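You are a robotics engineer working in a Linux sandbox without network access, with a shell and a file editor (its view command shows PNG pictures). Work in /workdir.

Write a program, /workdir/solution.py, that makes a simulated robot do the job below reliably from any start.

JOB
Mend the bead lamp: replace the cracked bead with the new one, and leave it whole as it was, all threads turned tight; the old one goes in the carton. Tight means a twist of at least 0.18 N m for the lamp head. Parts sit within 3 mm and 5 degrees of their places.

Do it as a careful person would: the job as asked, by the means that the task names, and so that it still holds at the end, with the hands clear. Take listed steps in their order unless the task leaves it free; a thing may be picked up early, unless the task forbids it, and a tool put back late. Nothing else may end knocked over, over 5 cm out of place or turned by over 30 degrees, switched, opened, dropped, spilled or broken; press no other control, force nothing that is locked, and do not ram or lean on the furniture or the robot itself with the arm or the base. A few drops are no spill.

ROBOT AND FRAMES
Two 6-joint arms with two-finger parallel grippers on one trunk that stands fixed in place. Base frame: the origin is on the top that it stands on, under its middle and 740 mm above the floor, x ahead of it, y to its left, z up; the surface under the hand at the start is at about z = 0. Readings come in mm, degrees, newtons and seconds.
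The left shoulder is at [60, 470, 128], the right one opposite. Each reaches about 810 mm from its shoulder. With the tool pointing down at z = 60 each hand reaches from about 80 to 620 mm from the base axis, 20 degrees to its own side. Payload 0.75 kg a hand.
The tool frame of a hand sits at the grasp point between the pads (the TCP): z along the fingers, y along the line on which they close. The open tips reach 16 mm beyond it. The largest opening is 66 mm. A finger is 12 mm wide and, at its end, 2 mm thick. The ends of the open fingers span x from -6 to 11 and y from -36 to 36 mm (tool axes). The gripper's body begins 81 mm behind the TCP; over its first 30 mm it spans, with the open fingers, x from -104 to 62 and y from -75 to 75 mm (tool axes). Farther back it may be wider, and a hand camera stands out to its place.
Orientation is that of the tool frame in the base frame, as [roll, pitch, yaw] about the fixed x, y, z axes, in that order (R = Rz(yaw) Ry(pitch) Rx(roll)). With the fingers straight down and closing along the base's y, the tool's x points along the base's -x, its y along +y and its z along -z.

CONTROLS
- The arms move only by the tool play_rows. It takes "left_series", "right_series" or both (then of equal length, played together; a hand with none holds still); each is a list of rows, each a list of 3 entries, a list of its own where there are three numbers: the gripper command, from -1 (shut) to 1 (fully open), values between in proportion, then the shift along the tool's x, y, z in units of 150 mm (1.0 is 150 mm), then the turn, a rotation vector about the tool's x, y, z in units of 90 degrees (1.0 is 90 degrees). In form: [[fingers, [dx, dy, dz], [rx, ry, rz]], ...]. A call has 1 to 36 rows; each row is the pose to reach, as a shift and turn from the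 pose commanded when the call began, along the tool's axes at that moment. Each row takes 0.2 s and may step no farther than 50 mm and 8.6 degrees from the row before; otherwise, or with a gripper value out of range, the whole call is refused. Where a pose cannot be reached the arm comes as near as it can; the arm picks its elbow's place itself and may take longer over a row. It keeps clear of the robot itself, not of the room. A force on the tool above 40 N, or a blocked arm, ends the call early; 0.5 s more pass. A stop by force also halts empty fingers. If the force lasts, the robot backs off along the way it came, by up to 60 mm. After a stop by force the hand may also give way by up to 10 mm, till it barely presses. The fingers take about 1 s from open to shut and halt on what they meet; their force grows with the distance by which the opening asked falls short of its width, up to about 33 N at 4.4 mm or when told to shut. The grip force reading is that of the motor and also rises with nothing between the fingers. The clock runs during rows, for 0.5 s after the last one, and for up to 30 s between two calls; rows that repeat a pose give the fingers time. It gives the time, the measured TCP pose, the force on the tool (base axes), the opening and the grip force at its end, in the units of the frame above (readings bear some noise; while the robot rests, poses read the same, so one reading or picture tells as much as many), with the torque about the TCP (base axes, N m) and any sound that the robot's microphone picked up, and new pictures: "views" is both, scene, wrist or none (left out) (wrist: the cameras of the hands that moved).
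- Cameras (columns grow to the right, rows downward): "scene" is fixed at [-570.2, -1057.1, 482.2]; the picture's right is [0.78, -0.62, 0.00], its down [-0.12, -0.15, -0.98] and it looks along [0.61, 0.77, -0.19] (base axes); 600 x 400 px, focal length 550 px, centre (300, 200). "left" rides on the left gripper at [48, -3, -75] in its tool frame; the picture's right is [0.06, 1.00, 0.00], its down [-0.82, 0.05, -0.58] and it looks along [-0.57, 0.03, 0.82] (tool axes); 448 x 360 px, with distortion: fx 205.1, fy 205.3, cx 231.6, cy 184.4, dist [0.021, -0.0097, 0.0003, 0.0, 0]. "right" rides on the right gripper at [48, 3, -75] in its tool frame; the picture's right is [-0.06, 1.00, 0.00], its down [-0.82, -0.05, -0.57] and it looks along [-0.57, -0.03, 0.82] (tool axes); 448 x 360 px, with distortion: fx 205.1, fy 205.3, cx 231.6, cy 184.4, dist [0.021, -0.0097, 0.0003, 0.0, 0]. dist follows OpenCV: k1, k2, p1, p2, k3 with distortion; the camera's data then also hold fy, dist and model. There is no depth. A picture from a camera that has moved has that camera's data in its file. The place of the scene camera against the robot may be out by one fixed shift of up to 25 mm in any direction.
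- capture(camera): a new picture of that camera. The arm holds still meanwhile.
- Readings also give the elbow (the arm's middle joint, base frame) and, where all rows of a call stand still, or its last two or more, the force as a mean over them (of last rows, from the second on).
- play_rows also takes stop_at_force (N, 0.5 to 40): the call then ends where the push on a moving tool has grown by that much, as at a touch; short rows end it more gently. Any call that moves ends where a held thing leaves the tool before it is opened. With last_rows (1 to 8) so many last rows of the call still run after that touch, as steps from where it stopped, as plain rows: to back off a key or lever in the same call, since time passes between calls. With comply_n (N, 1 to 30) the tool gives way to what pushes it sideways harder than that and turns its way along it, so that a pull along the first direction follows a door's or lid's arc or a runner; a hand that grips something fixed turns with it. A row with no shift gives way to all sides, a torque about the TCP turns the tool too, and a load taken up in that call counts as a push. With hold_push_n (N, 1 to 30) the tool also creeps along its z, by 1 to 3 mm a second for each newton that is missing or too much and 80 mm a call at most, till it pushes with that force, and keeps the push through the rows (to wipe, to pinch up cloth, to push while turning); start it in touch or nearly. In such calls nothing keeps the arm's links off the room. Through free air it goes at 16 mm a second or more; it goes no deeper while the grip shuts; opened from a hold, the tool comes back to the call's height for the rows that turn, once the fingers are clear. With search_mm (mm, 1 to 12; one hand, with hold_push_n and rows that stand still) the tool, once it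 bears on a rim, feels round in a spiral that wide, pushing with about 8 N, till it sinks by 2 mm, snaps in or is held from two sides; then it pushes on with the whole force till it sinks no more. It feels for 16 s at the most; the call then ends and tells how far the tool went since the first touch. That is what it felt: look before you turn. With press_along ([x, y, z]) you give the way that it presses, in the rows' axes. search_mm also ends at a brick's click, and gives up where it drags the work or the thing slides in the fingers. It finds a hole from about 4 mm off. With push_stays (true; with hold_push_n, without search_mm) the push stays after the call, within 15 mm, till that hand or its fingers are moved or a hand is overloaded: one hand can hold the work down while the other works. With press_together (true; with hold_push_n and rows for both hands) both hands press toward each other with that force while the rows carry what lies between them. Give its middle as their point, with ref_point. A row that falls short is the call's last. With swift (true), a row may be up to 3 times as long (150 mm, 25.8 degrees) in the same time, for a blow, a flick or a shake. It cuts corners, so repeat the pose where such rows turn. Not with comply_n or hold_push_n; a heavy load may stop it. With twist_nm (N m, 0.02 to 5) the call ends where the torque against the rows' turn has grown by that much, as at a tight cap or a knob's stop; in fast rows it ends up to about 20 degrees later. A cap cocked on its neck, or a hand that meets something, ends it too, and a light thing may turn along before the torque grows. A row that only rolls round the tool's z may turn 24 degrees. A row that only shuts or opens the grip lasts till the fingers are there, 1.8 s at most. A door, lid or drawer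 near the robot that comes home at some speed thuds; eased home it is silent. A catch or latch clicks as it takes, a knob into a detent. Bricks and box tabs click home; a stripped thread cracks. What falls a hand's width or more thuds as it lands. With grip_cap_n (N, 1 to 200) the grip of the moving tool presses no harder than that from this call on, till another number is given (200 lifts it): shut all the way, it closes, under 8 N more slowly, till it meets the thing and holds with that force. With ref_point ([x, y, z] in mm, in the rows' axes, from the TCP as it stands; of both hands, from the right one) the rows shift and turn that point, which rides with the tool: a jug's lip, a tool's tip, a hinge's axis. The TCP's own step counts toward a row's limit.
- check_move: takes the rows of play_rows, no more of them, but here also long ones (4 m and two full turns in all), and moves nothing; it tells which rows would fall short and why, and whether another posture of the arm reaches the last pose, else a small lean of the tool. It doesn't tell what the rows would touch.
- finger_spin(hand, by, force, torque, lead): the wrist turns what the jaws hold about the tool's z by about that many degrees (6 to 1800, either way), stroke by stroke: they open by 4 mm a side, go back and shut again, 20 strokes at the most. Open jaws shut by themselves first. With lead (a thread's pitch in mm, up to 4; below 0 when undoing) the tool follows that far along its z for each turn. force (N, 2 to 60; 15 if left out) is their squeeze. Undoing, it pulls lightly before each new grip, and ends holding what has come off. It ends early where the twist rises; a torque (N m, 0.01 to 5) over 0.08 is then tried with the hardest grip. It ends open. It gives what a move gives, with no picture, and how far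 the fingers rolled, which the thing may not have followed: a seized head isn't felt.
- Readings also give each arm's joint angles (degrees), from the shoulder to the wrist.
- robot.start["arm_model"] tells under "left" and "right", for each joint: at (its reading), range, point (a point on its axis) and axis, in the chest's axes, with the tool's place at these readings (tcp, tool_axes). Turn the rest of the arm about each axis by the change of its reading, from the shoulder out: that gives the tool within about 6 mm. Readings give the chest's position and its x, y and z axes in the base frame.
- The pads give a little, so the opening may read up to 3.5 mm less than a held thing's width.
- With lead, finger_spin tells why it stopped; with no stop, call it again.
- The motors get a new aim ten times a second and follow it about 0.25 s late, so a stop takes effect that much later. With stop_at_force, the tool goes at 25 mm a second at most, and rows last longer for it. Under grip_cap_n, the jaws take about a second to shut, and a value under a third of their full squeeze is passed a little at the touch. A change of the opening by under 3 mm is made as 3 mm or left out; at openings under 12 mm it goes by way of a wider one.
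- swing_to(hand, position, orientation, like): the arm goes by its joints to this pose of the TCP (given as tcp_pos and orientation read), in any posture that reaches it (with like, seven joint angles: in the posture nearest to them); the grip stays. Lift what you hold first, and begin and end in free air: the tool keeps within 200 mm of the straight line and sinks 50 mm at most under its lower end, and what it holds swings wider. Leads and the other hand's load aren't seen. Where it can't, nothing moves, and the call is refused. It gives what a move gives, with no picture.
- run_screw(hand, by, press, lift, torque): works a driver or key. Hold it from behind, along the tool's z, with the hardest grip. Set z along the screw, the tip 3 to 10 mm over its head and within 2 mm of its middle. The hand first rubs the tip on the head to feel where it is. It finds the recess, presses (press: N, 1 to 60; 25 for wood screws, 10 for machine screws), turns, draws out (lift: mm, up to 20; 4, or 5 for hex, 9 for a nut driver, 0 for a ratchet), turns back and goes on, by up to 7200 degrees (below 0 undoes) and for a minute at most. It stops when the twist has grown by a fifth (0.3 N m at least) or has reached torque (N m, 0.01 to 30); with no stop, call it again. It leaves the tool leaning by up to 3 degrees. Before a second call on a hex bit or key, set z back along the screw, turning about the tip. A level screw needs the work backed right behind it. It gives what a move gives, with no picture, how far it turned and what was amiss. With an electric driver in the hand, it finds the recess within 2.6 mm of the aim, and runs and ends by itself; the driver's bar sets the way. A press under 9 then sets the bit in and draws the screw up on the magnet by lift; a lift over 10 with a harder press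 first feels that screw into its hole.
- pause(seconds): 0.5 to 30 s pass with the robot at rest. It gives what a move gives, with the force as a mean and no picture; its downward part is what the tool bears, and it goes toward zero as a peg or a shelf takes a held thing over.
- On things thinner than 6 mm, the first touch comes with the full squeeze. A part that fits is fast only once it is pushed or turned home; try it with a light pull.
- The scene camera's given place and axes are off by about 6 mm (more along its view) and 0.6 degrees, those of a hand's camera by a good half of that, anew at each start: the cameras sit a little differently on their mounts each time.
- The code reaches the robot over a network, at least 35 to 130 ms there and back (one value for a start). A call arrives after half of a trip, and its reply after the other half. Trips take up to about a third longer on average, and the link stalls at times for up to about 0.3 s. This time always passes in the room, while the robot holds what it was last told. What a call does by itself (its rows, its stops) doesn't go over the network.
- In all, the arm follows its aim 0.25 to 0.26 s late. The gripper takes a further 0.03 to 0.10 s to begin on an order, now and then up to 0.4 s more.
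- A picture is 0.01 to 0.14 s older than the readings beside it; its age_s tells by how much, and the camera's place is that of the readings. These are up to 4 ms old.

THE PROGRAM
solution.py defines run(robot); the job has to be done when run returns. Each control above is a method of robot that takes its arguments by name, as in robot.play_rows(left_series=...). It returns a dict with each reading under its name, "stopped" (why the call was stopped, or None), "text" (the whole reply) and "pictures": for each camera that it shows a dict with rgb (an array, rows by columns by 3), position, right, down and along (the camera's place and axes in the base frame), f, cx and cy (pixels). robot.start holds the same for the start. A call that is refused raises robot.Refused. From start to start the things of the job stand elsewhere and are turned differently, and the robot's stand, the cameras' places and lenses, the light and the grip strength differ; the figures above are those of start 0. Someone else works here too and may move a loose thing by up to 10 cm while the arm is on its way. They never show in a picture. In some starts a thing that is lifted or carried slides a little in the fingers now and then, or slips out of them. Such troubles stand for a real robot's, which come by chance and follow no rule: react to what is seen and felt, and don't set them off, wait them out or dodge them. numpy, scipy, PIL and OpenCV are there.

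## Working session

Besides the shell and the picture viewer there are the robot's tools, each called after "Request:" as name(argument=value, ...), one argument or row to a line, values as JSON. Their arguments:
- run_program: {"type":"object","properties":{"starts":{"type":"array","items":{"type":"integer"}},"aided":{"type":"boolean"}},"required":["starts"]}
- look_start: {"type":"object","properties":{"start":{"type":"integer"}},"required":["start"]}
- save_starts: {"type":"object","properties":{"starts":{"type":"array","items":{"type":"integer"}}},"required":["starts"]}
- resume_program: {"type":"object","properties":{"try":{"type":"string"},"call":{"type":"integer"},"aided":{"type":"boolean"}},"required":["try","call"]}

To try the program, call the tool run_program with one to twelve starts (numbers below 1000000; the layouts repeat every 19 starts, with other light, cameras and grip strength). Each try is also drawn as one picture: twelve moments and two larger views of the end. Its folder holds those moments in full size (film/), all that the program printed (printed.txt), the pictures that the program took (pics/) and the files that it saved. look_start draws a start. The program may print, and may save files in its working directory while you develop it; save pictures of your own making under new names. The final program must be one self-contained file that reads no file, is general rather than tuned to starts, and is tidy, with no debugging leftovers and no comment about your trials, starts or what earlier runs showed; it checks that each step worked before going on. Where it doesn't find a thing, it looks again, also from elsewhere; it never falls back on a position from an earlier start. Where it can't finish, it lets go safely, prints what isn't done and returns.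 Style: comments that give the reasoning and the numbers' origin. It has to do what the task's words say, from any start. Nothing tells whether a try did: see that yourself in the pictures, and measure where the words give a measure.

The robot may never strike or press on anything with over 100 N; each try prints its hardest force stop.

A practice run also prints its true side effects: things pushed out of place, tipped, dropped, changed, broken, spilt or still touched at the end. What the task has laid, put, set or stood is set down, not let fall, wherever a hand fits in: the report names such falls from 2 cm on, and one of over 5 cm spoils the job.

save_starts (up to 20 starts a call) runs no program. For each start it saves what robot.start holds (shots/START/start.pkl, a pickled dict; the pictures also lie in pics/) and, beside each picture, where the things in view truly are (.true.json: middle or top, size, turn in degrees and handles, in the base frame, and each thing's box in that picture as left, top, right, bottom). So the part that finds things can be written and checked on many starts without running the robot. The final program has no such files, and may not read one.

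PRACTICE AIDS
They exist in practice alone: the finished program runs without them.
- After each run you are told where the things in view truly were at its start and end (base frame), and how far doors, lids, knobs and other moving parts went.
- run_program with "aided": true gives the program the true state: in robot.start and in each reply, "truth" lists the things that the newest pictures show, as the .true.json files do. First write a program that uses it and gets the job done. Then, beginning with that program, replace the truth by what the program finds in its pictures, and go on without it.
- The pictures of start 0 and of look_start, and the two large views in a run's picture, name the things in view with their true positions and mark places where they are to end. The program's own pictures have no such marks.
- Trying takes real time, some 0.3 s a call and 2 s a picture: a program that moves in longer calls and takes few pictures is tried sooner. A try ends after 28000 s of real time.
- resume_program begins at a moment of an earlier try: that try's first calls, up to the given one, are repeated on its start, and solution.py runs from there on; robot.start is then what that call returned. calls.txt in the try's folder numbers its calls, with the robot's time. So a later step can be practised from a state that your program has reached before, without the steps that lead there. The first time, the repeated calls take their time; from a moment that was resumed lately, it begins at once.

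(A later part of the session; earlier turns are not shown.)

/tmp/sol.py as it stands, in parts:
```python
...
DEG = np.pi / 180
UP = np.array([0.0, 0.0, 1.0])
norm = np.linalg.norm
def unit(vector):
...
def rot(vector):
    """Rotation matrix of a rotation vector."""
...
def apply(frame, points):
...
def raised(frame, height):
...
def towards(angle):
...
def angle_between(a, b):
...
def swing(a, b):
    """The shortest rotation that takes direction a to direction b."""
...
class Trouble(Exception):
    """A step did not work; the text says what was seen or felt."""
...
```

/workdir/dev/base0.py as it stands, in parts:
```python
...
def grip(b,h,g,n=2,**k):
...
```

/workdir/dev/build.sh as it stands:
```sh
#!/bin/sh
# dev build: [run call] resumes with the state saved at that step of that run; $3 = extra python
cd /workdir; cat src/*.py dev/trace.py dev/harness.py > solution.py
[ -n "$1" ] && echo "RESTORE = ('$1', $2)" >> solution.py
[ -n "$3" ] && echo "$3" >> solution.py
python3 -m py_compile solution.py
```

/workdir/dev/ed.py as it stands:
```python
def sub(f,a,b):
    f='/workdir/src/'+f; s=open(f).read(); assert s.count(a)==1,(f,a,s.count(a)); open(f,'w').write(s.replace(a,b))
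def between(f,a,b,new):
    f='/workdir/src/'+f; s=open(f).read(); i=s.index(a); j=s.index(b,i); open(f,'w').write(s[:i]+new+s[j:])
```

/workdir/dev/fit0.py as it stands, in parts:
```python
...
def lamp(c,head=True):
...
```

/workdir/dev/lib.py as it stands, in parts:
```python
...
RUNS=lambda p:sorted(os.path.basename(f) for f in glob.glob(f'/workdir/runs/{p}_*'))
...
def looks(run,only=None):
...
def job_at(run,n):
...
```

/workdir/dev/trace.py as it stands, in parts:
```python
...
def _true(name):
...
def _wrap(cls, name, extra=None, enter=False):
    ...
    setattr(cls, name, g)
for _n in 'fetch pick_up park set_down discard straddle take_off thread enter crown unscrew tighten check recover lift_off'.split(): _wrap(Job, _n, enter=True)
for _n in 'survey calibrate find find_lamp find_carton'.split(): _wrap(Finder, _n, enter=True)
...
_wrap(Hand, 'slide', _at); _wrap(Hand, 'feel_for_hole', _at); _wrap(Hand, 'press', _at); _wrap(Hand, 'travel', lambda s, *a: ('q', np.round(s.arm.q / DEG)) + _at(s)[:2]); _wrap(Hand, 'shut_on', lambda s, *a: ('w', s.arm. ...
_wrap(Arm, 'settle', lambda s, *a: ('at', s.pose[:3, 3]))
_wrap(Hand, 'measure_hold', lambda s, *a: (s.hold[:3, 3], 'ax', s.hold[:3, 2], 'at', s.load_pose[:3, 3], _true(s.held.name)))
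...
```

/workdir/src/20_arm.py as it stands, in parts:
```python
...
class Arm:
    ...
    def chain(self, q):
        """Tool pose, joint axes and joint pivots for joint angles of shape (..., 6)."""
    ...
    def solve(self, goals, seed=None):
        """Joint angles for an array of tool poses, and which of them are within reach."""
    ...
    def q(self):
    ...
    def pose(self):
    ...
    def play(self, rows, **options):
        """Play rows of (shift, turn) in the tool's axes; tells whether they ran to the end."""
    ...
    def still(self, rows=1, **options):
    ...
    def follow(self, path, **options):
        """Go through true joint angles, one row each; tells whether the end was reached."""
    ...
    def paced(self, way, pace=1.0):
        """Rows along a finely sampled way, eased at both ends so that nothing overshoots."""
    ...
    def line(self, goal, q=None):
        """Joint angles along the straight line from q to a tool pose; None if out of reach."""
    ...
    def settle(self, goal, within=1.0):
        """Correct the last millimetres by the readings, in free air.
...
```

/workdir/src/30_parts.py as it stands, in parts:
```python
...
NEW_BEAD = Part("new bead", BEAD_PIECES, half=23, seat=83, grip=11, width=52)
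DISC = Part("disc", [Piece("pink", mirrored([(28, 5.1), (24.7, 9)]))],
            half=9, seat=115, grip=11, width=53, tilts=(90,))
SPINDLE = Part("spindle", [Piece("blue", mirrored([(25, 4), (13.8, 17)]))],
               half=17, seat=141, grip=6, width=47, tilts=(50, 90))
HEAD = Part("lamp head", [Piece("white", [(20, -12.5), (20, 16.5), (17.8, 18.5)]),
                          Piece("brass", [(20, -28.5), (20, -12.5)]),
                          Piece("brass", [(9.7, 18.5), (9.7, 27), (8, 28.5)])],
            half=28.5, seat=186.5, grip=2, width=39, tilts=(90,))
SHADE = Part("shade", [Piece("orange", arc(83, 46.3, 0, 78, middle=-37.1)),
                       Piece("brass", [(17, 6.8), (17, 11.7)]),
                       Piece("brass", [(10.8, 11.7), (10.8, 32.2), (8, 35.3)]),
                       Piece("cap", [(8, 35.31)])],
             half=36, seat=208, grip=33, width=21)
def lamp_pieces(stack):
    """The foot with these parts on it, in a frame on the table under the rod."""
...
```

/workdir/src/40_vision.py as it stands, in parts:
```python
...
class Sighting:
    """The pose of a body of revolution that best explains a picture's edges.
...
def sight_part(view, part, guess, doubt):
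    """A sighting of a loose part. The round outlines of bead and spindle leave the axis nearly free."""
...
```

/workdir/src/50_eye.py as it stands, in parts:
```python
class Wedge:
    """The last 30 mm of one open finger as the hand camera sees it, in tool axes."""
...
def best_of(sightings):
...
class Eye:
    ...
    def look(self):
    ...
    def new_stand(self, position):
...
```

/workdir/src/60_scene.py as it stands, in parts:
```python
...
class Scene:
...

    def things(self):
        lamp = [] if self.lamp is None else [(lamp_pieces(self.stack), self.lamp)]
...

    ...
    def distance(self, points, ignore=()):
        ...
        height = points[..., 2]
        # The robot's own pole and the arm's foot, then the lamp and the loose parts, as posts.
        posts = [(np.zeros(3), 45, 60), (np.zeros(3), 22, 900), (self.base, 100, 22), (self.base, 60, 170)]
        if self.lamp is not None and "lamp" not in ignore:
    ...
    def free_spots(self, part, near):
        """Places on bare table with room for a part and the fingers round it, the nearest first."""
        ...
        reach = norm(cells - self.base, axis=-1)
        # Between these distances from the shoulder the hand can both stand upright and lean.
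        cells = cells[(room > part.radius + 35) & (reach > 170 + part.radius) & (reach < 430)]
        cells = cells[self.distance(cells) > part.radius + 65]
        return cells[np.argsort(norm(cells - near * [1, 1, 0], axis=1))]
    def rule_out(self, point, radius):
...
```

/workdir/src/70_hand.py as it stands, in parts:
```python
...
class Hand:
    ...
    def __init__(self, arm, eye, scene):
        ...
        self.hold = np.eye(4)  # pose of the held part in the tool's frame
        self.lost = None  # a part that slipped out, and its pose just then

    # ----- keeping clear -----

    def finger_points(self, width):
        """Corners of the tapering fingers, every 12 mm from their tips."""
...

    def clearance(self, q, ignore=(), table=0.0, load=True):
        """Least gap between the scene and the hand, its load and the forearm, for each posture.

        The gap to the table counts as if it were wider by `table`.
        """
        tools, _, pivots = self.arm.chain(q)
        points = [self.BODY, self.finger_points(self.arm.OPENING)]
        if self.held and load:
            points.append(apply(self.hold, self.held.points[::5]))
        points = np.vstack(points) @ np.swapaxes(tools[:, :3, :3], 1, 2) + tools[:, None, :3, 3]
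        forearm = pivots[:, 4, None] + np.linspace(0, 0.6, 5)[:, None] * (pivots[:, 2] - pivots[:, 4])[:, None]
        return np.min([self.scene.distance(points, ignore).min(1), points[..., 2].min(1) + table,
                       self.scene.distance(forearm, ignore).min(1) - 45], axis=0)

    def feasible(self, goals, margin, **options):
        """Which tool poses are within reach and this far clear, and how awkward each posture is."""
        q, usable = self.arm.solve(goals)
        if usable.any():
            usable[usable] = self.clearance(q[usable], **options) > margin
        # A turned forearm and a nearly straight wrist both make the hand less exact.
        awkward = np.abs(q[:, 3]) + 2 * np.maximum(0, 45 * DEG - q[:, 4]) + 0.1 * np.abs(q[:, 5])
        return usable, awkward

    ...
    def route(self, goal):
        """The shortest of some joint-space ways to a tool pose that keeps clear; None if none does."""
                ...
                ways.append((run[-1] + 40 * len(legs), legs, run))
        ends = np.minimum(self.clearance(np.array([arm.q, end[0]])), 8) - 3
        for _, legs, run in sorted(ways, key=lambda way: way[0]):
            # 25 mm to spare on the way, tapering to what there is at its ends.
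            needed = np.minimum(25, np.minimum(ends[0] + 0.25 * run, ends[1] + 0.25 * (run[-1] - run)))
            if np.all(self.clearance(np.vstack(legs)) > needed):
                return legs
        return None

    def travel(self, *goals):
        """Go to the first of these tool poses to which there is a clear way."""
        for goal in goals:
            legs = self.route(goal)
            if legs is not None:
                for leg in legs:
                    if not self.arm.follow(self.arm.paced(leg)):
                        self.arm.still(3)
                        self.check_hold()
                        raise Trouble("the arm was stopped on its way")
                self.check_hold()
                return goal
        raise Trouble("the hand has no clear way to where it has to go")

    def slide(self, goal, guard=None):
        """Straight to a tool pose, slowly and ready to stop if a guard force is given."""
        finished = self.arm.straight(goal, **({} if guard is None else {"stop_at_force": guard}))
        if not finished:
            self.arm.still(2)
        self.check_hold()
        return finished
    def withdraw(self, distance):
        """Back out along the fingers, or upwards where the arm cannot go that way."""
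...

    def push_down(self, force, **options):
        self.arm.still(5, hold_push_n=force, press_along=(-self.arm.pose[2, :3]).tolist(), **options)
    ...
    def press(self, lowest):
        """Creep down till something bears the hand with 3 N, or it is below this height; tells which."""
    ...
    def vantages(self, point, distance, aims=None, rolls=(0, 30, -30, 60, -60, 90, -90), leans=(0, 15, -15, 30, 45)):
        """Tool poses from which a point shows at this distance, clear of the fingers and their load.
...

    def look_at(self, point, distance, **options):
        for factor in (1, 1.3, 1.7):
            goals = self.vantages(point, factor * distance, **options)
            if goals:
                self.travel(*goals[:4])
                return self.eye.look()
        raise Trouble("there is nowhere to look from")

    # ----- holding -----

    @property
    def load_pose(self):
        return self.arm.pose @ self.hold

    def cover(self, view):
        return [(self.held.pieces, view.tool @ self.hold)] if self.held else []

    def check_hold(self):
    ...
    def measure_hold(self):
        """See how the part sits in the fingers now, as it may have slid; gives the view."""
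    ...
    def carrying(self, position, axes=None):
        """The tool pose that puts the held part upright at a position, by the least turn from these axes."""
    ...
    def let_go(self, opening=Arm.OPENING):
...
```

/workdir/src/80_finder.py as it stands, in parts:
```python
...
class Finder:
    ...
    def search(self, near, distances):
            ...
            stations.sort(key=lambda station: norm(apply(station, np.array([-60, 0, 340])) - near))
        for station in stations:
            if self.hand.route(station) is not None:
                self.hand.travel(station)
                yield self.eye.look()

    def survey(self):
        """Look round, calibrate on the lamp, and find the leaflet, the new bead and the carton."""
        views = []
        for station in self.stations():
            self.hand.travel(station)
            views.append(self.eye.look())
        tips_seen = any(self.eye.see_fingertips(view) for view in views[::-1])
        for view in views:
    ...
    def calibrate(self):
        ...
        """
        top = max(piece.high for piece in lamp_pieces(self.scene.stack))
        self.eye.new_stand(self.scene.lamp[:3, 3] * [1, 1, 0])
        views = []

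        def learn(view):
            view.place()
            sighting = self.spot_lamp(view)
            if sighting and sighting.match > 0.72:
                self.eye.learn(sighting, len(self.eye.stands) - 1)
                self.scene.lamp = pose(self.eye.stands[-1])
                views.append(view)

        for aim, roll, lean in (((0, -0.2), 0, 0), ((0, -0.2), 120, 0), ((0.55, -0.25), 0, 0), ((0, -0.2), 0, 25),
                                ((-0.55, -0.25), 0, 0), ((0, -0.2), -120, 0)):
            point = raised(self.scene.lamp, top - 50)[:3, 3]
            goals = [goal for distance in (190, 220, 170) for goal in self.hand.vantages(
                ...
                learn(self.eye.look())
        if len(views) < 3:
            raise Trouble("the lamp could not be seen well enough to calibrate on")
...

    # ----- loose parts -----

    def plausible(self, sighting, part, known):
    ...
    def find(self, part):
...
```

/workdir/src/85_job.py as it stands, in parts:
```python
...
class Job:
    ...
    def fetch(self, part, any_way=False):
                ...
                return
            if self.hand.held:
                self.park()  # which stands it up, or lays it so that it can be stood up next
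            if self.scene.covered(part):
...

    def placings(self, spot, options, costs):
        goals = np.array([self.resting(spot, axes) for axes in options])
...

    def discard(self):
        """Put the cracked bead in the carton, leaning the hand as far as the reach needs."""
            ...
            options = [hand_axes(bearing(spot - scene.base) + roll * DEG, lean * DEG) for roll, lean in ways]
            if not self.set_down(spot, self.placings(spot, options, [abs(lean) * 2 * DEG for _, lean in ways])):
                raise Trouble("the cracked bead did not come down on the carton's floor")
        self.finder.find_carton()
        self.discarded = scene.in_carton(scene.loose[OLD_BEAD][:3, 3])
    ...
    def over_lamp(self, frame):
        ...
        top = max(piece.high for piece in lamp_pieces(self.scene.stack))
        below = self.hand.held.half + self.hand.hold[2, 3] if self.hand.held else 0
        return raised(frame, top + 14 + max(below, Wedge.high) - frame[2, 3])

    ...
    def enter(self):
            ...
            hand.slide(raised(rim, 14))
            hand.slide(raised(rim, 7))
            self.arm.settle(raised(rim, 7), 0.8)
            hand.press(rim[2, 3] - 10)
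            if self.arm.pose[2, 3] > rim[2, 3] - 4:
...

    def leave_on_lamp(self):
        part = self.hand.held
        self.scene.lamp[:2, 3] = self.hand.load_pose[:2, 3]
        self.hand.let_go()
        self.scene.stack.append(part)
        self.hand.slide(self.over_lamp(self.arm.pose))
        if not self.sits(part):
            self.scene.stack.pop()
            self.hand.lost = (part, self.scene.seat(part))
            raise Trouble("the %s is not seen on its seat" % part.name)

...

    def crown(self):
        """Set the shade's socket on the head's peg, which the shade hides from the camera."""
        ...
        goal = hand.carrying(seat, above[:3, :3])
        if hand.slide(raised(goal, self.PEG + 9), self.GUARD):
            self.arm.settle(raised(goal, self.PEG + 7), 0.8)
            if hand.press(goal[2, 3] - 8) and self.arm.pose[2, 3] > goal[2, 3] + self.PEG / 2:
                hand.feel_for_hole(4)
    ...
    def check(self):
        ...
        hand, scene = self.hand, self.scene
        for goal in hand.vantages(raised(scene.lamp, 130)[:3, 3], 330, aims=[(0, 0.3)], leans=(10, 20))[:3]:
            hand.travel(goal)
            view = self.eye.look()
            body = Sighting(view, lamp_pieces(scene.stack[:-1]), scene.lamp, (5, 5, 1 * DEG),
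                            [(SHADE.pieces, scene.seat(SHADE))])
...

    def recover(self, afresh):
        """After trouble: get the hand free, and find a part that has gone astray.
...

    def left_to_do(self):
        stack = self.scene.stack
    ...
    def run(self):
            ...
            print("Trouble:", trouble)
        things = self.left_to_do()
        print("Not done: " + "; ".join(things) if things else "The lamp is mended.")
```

```bash
cd /workdir && cp -r src dev/src_014 && cat > /tmp/e.py <<'E'
exec(open('dev/ed.py').read())
# --- scene: the pole
sub('60_scene.py','''        # The robot's own pole and the arm's foot, then the lamp and the loose parts, as posts.
        posts = [(np.zeros(3), 45, 60), (np.zeros(3), 22, 900), (self.base, 100, 22), (self.base, 60, 170)]''',
'''        # The robot's own pole and the arm's foot, then the lamp and the loose parts, as (place, radius, top).
        posts = [(np.zeros(3), 50, 900), (self.base, 100, 22), (self.base, 60, 170)]''')
# --- hand
sub('70_hand.py','''        self.lost = None  # a part that slipped out, and its pose just then
''','''        self.lost = None  # a part that slipped out, and its pose just then
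        self.met = None  # the posture in which the arm last met something unforeseen
''')
between('70_hand.py','    def clearance(self','    def feasible(','''    def clearance(self, q, ignore=(), table=0.0, load=True):
        """Least gap between the scene and the hand, its load and the arm, for each posture.

        The gap to the table counts as if it were wider by `table`.
        """
        tools, axes, pivots = self.arm.chain(q)
        points = [self.BODY, self.finger_points(self.arm.OPENING)]
        if self.held and load:
            points.append(apply(self.hold, self.held.points[::5]))
        points = np.vstack(points) @ np.swapaxes(tools[:, :3, :3], 1, 2) + tools[:, None, :3, 3]
        shoulder, elbow, wrist = pivots[:, 1, None], pivots[:, 2, None], pivots[:, 4, None]
        # The upper arm is bent: its bar passes behind the elbow by a fifth of its length.
        bar = elbow - shoulder + 0.2 * np.cross(elbow - shoulder, axes[:, 1, None])
        upper_arm = shoulder + np.linspace(0.55, 1, 5)[:, None] * bar
        forearm = elbow + np.linspace(0, 1, 8)[:, None] * (wrist - elbow)
        gaps = [self.scene.distance(limb, ignore).min(1) - radius
                for limb, radius in ((points, 0), (upper_arm, 30), (forearm, 42))]
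        if self.met is not None:  # angles count at the links' length of 300 mm
            gaps.append(300 * np.abs(q - self.met)[:, :3].max(1))
        return np.min(gaps + [points[..., 2].min(1) + table], axis=0)

''')
sub('70_hand.py','''        # A turned forearm and a nearly straight wrist both make the hand less exact.
        awkward = np.abs(q[:, 3]) + 2 * np.maximum(0, 45 * DEG - q[:, 4]) + 0.1 * np.abs(q[:, 5])
''','''        # A turned forearm and a nearly straight wrist make the hand less exact; an upper arm
        # that leans far back sweeps low over the table.
        awkward = (np.abs(q[:, 3]) + 2 * np.maximum(0, 45 * DEG - q[:, 4]) + 0.1 * np.abs(q[:, 5])
                   + 2 * np.maximum(0, -40 * DEG - q[:, 1]))
''')
between('70_hand.py','        ends = np.minimum(self.clearance','    def slide(','''        ends = np.minimum(self.clearance(np.array([arm.q, end[0]])), 8) - 3
        for spare in (25, 12, 5):
            for _, legs, run in sorted(ways, key=lambda way: way[0]):
                # So much to spare on the way, tapering to what there is at its ends.
                needed = np.minimum(spare, np.minimum(ends[0] + 0.25 * run, ends[1] + 0.25 * (run[-1] - run)))
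                if np.all(self.clearance(np.vstack(legs)) > needed):
                    return legs
        return None

    def travel(self, *goals):
        """Go to the first of these tool poses to which there is a clear way."""
        arm = self.arm
        for goal in goals:
            legs = self.route(goal)
            if legs is None:
                continue
            for leg in legs:
                if not arm.follow(arm.paced(leg)):
                    arm.still(3)
                    self.check_hold()
                    self.met = arm.q
                    arm.follow(arm.paced(np.linspace(arm.q, leg[0], 30), 0.5))
                    raise Trouble("the arm was stopped on its way")
            self.check_hold()
            return goal
        raise Trouble("the hand has no clear way to where it has to go")

''')
sub('70_hand.py','''    def push_down(self, force''','''    def lower(self, goal):
        """Down through the height of a tool pose in 3 mm steps, till the hand lags behind them.

        Each step corrects the drift of the one before. A plain creep would drift by up to
        4 mm while the joints take up their play.
        """
        for height in (12, 9, 6, 3, 0, -3, -6):
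            self.slide(raised(goal, height))
            if height <= 0 and self.arm.pose[2, 3] > goal[2, 3] + height + 3.5:
                break

    def push_down(self, force''')
sub('70_hand.py','''    def look_at(self, point, distance, **options):
        for factor in (1, 1.3, 1.7):
            goals = self.vantages(point, factor * distance, **options)
            if goals:
                self.travel(*goals[:4])
                return self.eye.look()
        raise Trouble("there is nowhere to look from")
''','''    def views_from(self, goals):
        """A view from each of these tool poses to which there is a clear way."""
        for goal in goals:
            if self.route(goal) is not None:
                self.travel(goal)
                yield self.eye.look()

    def look_at(self, point, distance):
        for factor in (1, 1.3, 1.7):
            for view in self.views_from(self.vantages(point, factor * distance)[:4]):
                return view
        raise Trouble("there is nowhere to look from")
''')
# --- finder
sub('80_finder.py','''        for station in stations:
            if self.hand.route(station) is not None:
                self.hand.travel(station)
                yield self.eye.look()
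''','''        yield from self.hand.views_from(stations)
''')
sub('80_finder.py','''        views = []
        for station in self.stations():
            self.hand.travel(station)
            views.append(self.eye.look())
''','''        views = list(self.hand.views_from(self.stations()))
''')
between('80_finder.py','        top = max(piece.high','        if len(views) < 3','''        self.eye.new_stand(self.scene.lamp[:3, 3] * [1, 1, 0])
        views = []
        for aim, roll, lean in (((0, -0.2), 0, 0), ((0, -0.2), 120, 0), ((0.55, -0.25), 0, 0), ((0, -0.2), 0, 25),
                                ((-0.55, -0.25), 0, 0), ((0, -0.2), -120, 0)):
            point = raised(self.scene.lamp, self.scene.top - 50)[:3, 3]
            goals = [goal for distance in (190, 220, 170) for goal in self.hand.vantages(
                point, distance, aims=[aim], rolls=[roll], leans=[lean, lean + 12])]
            view = next(self.hand.views_from(goals), None)
            sighting = view and self.spot_lamp(view)
            if sighting and sighting.match > 0.72:
                self.eye.learn(sighting, len(self.eye.stands) - 1)
                self.scene.lamp = pose(self.eye.stands[-1])
                views.append(view)
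''')
sub('60_scene.py','''    def things(self):''','''    @property
    def top(self):
        """Height of the lamp as it is now."""
        return max(piece.high for piece in lamp_pieces(self.stack))

    def things(self):''')
sub('80_finder.py','''    # ----- loose parts -----
''','''    def perched(self, view, part):
        """The sighting of a part that lies askew on the lamp's top; None if it doesn't."""
        top = raised(self.scene.lamp, self.scene.top)
        middle = pose((part is not SHADE) * part.half * UP)  # the shade hangs round what bears it
        guesses = [top @ pose(rotation=rot(tilt * DEG * towards(turn * DEG))) @ middle
                   for tilt in (10, 30) for turn in range(0, 360, 45)]
        rough = best_of(Sighting(view, part.pieces, guess, (6, 6, 10 * DEG)) for guess in guesses)
        sighting = sight_part(view, part, rough.pose, (3, 3, 5 * DEG))
        near = norm((sighting.pose - top @ middle)[:3, 3]) < 30
        return sighting if near and sighting.match > 0.6 and sighting.count > 60 else None

    # ----- loose parts -----
''')
# --- job
between('85_job.py','    def placings(self','    def discard(self','''    def placing(self, spot, options, costs):
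        """The best of these hand axes for setting the held part down on a spot; None if none will do."""
        hand = self.hand
        goals = np.array([self.resting(spot, axes) for axes in options])
        usable, awkward = hand.feasible(goals, 8, table=10, load=False)
        usable &= hand.feasible([raised(goal, 35) for goal in goals], 15)[0]
        usable &= self.arm.solve(goals @ pose(-55 * UP))[1]
        best = [k for k in np.argsort(costs + awkward) if usable[k]][:3]
        return next((options[k] for k in best if hand.route(raised(goals[k], 35)) is not None), None)

    def set_down(self, spot, axes):
        """Lower the held part till the spot bears it, then let go; False if it is borne too early."""
        hand, part = self.hand, self.hand.held
        above = hand.travel(raised(self.resting(spot, axes), 35))
        hand.measure_hold()
        upright = hand.carrying(spot, axes)[:3, :3]
        if (max(angle_between(axes[:, 2], upright[:, 2]), hand.hold_tilt) < 10 * DEG
                and self.arm.line(self.resting(spot, upright)) is not None):
            axes = upright
        goal = self.resting(spot, axes)
        hand.slide(raised(goal, 4), self.GUARD)
        if not hand.press(goal[2, 3] - 12) or self.arm.pose[2, 3] > goal[2, 3] + 7:
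            hand.slide(above)
            return False
        self.scene.loose[part] = frame = hand.load_pose
        hand.let_go()
        hand.withdraw(self.standoff(part, frame, axes))
        if not self.finder.track(self.eye.look(), part):
            self.finder.find(part)
        return True

    def parking(self):
        """A free spot and hand axes for the held part: upright, or lying if the hand cannot lean that far."""
        hand = self.hand
        spots = self.scene.free_spots(hand.held, self.arm.pose[:3, 3])
        for spot in spots[::1 + len(spots) // 100]:
            # A part that lies along the way round the shoulder is the easiest to stand up.
            across = np.cross(UP, unit(spot - self.scene.base))
            holes = [UP] if hand.hold_tilt < 57 * DEG else [across, -across]
            options = [rot(turn * DEG * hole) @ swing(hand.hold[:3, 2], hole) for hole in holes
                       for turn in range(0, 360, 10)]
            axes = self.placing(spot, options, [3 * angle_between(axes[:, 2], -UP) for axes in options])
            if axes is not None:
                return spot, axes
        raise Trouble("there is no free spot for the %s" % hand.held.name)

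    def park(self):
        for _ in range(3):
            spot, axes = self.parking()
            if self.set_down(spot, axes):
                return
            self.scene.rule_out(spot, 50)
        raise Trouble("the %s did not come down on the table" % self.hand.held.name)

''')
sub('85_job.py','''            if not self.set_down(spot, self.placings(spot, options, [abs(lean) * 2 * DEG for _, lean in ways])):
                raise Trouble("the cracked bead did not come down on the carton's floor")
''','''            axes = self.placing(spot, options, [abs(lean) * 2 * DEG for _, lean in ways])
            if axes is None or not self.set_down(spot, axes):
                raise Trouble("the cracked bead could not be set on the carton's floor")
''')
sub('85_job.py','''        top = max(piece.high for piece in lamp_pieces(self.scene.stack))
        below = self.hand.held.half + self.hand.hold[2, 3] if self.hand.held else 0
        return raised(frame, top + 14 + max(below, Wedge.high) - frame[2, 3])''',
'''        below = self.hand.held.half + self.hand.hold[2, 3] if self.hand.held else 0
        return raised(frame, self.scene.top + 14 + max(below, Wedge.high) - frame[2, 3])''')
sub('85_job.py','''            hand.slide(raised(rim, 7))
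            self.arm.settle(raised(rim, 7), 0.8)
            hand.press''','''            hand.lower(rim)
            hand.press''')
between('85_job.py','    def leave_on_lamp(self','        self.hand.let_go()','''    def leave_on_lamp(self):
        part = self.hand.held
        if part in (HEAD, SHADE):  # they go on by only a few mm, and may have tipped in the fingers instead
            self.hand.measure_hold()
            frame = self.hand.load_pose
            if norm((frame - self.scene.lamp)[:2, 3]) > 6 or angle_between(frame[:3, 2], UP) > 6 * DEG:
                self.lift_off()
                raise Trouble("the %s went on askew" % part.name)
        self.scene.lamp[:2, 3] = self.hand.load_pose[:2, 3]
''')
sub('85_job.py','''        if hand.slide(raised(goal, self.PEG + 9), self.GUARD):
            self.arm.settle(raised(goal, self.PEG + 7), 0.8)
''','''        if hand.slide(raised(goal, self.PEG + 14), self.GUARD):
            hand.lower(raised(goal, self.PEG))
''')
sub('85_job.py','''        for goal in hand.vantages(raised(scene.lamp, 130)[:3, 3], 330, aims=[(0, 0.3)], leans=(10, 20))[:3]:
            hand.travel(goal)
            view = self.eye.look()
''','''        goals = hand.vantages(raised(scene.lamp, 130)[:3, 3], 330, aims=[(0, 0.3)], leans=(10, 20))
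        for view in hand.views_from(goals[:5]):
''')
between('85_job.py','    def recover(self','    def left_to_do','''    def back_off(self):
        """Get the hand clear of whatever it was at."""
        hand, scene = self.hand, self.scene
        if hand.held in scene.stack or not hand.held:
            hand.let_go()
        if scene.lamp is not None and norm((self.arm.pose - scene.lamp)[:2, 3]) < 30:
            above = self.over_lamp(self.arm.pose)
            if above[2, 3] > self.arm.pose[2, 3]:
                any(hand.slide(above, self.GUARD) for _ in range(3))
        elif hand.clearance(self.arm.q[None])[0] < 25:
            hand.withdraw(50)

    def retrieve(self, part, frame):
        """Find a part that went astray at this pose: back on its seat, askew on the lamp, or on the table."""
        scene = self.scene
        if norm((frame - scene.lamp)[:2, 3]) < 30:
            scene.loose[part] = raised(scene.lamp, scene.top + part.half * (part is not SHADE))
            self.hover()
            del scene.loose[part]
            scene.stack.append(part)
            if self.sits(part):
                return
            scene.stack.pop()
            sighting = self.finder.perched(self.eye.look(), part)
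            if sighting:
                scene.loose[part] = sighting.pose
                if not self.pick_up(part, any_way=False):
                    raise Trouble("the %s lies askew on the lamp" % part.name)
                return
        scene.loose[part] = pose([*frame[:2, 3], part.half])
        self.finder.find(part)

    def recover(self, afresh):
        """After trouble; afresh also puts down what is held, so that the next try has a new grip."""
        hand = self.hand
        self.back_off()
        if hand.lost and not hand.held and hand.lost[0] not in self.scene.stack:
            self.retrieve(*hand.lost)
        hand.lost = None
        if afresh and hand.held:
            self.park()

    def put_down_here(self):
        """The last resort: straight down till something bears the part."""
        hand = self.hand
        hand.slide(raised(self.arm.pose, hand.held.half - hand.load_pose[2, 3]), self.GUARD)
        hand.press(0)
        hand.let_go()
        hand.withdraw(70)

    def finish(self):
        """Leave the hand empty and clear of everything, however the job went."""
        hand = self.hand
        for needed, action in ((lambda: not self.checked, self.back_off), (lambda: hand.held, self.park),
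                               (lambda: hand.held, self.put_down_here),
                               (lambda: True, lambda: hand.travel(*self.finder.stations()[1:]))):
            try:
                if needed():
                    action()
            except (Trouble, self.robot.Refused) as trouble:
                print("Trouble:", trouble)

''')
between('85_job.py','''        try:
            if self.hand.held:''','        things = self.left_to_do()','''        self.finish()
''')
E
python3 /tmp/e.py && grep -n "hover" src/*.py
```

```text
src/85_job.py:303:    def hover(self):
src/85_job.py:311:            self.hover()
src/85_job.py:478:            self.hover()
```

```bash
cd /workdir && cat > /tmp/e.py <<'E'
exec(open('dev/ed.py').read())
between('85_job.py','    def retrieve(self','    def recover(self','''    def retrieve(self, part, frame):
        """Find a part that went astray at this pose: askew on the lamp, down on its seat, or on the table."""
        scene = self.scene
        if norm((frame - scene.lamp)[:2, 3]) < 30:
            self.hover(2 * part.half)
            sighting = self.finder.perched(self.eye.look(), part)
            if sighting:
                scene.loose[part] = sighting.pose
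                if not self.pick_up(part, any_way=False):
                    del scene.loose[part]
                    raise Trouble("the %s lies askew on the lamp" % part.name)
                return
            scene.stack.append(part)
            self.hover()
            if self.sits(part):
                return
            scene.stack.pop()
        scene.loose[part] = pose([*frame[:2, 3], part.half])
        self.finder.find(part)

''')
between('85_job.py','    def hover(self','    def crown(','''    def hover(self, extra=0.0):
        """Bring the empty hand over the lamp, from where its top shows best."""
        self.hand.travel(*[raised(self.over_lamp(pose(self.scene.lamp[:3, 3], axes)), extra)
                           for axes in self.lamp_axes()])

''')
between('85_job.py','    def put_down_here(self','    def left_to_do','''    def unload(self):
        """Put down what is held: on a free spot, or as a last resort straight below."""
        hand = self.hand
        try:
            if hand.held:
                self.park()
        except Trouble:
            if hand.held:
                hand.slide(raised(self.arm.pose, hand.held.half - hand.load_pose[2, 3]), self.GUARD)
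                hand.press(0)
                hand.let_go()
                hand.withdraw(70)

    def finish(self):
        """Leave the hand empty and clear of everything, however the job went."""
        for action in (self.back_off, self.unload, lambda: self.hand.travel(*self.finder.stations()[1:])):
            try:
                action()
            except (Trouble, self.robot.Refused) as trouble:
                print("Trouble:", trouble)

''')
s=open('dev/trace.py').read()
s=s.replace("recover lift_off'","recover lift_off retrieve unload'").replace("_wrap(Arm, 'settle'","_wrap(Finder, 'perched', lambda s, r, v, p: (_true(p.name),))\n_wrap(Arm, 'settle'")
open('dev/trace.py','w').write(s)
E
python3 /tmp/e.py && cat > /tmp/a.py <<'E'
exec(open('dev/lib.py').read())
def fix(j): j.hand.met=None; return j
j=fix(job_at('014_start24',87)); t=time.time(); print('24',j.parking()[0],time.time()-t)
j=fix(job_at('014_start27',99)); t=time.time(); print('27',j.parking()[0],time.time()-t)
j=fix(job_at('014_start20',308))
for g in j.hand.vantages(raised(j.scene.lamp, 130)[:3, 3], 330, aims=[(0, 0.3)], leans=(10, 20))[:5]:
    q=j.arm.solve([g])[0]; print(g[:3,3],q/DEG,j.hand.clearance(q), j.hand.route(g) is not None)
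print('blocked posture',j.hand.clearance((DEG*np.array([-94.1,-59.5,129.1,-5.8,119.7,132.7])+j.arm.offsets)[None]))
for n,j,v,t in looks('014_start31',only=(247,250)):
    j.scene.stack=[NEW_BEAD,DISC,SPINDLE]; s=j.finder.perched(v,HEAD); print(n,s and (s.match,s.count,s.pose[:3,3],s.pose[:3,2]))
    if s:
        j.scene.loose[HEAD]=s.pose; print([a[:,2] for a in j.grips(HEAD,False)[:3]])
# clearance of all postures really run
for run in RUNS('014'):
    out=[]
    for n,j,v,t in looks(run):
        q=j.arm.q[None]; tools,axes,piv=j.arm.chain(q); sh,el,wr=piv[:,1,None],piv[:,2,None],piv[:,4,None]
        bar=el-sh+0.2*np.cross(el-sh,axes[:,1,None])
        out.append((min(j.scene.distance(sh+np.linspace(.55,1,5)[:,None]*bar).min()-30,j.scene.distance(el+np.linspace(0,1,8)[:,None]*(wr-el)).min()-42),n))
    print(run,[(round(a),n) for a,n in sorted(out)[:4]])
E
python3 /tmp/a.py
```

```text
24 [  0. 160.   0.] 0.3220365047454834
27 [ 20. 140.   0.] 0.07530617713928223
[321.8  276.23 223.94] [[  32.58   -1.6    93.3     6.48   95.86 -139.28]] [99.48] True
[-134.87  185.99  223.94] [[128.44   1.75  89.29  -6.89  96.16 136.04]] [99.48] True
[-126.84  306.2   223.94] [[145.45 -17.6  109.77  -8.31  93.31 123.27]] [91.44] True
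[268.64 384.35 223.94] [[  15.3   -21.69  113.25    7.98   94.4  -126.6 ]] [87.31] True
[-59.78 406.29 223.94] [[165.52 -41.24 125.93  -9.24  99.19 112.26]] [40.28] True
blocked posture [-18.24]
247 (np.float64(0.8776978417266187), np.int64(139), array([165.9 , 155.82, 192.19]), array([ 0.14, -0.44,  0.89]))
[array([-0.08,  0.25, -0.97]), array([-0.08,  0.25, -0.97]), array([-0.02,  0.26, -0.97])]
250 (np.float64(0.8905109489051095), np.int64(137), array([165.93, 155.67, 192.43]), array([ 0.14, -0.43,  0.89]))
[array([-0.08,  0.25, -0.97]), array([-0.08,  0.25, -0.97]), array([-0.02,  0.26, -0.97])]
014_start20 [(41, 144), (42, 138), (45, 16), (47, 297)]
014_start22 [(38, 111), (44, 105), (44, 216), (45, 218)]
014_start23 [(33, 185), (34, 187), (34, 190), (44, 16)]
014_start24 [(41, 50), (42, 17), (80, 2), (80, 6)]
014_start27 [(41, 103), (43, 167), (43, 162), (47, 160)]
014_start31 [(42, 143), (45, 137), (51, 106), (60, 100)]
014_start33 [(41, 16), (42, 49), (47, 300), (53, 188)]
014_start34 [(42, 331), (54, 153), (59, 147), (69, 188)]
014_start45 [(43, 236), (45, 223), (49, 48), (52, 337)]
014_start47 [(42, 149), (42, 143), (43, 45), (45, 16)]
014_start48 [(28, 177), (30, 147), (33, 203), (35, 151)]
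014_start49 [(33, 97), (36, 254), (37, 91), (42, 256)]
```

```bash
cd /workdir && cat > /tmp/e.py <<'E'
exec(open('dev/ed.py').read())
sub('60_scene.py','''        # Between these distances from the shoulder the hand can both stand upright and lean.
        cells = cells[(room > part.radius + 35) & (reach > 170 + part.radius) & (reach < 430)]
''','''        # Between these distances from the shoulder the hand can both stand upright and lean,
        # and this far from the pole its motor housing clears that whichever way it is turned.
        cells = cells[(room > part.radius + 35) & (reach > 170 + part.radius) & (reach < 430)
                      & (norm(cells, axis=-1) > 190)]
''')
E
python3 /tmp/e.py && dev/build.sh
```

```text
(no output)
```

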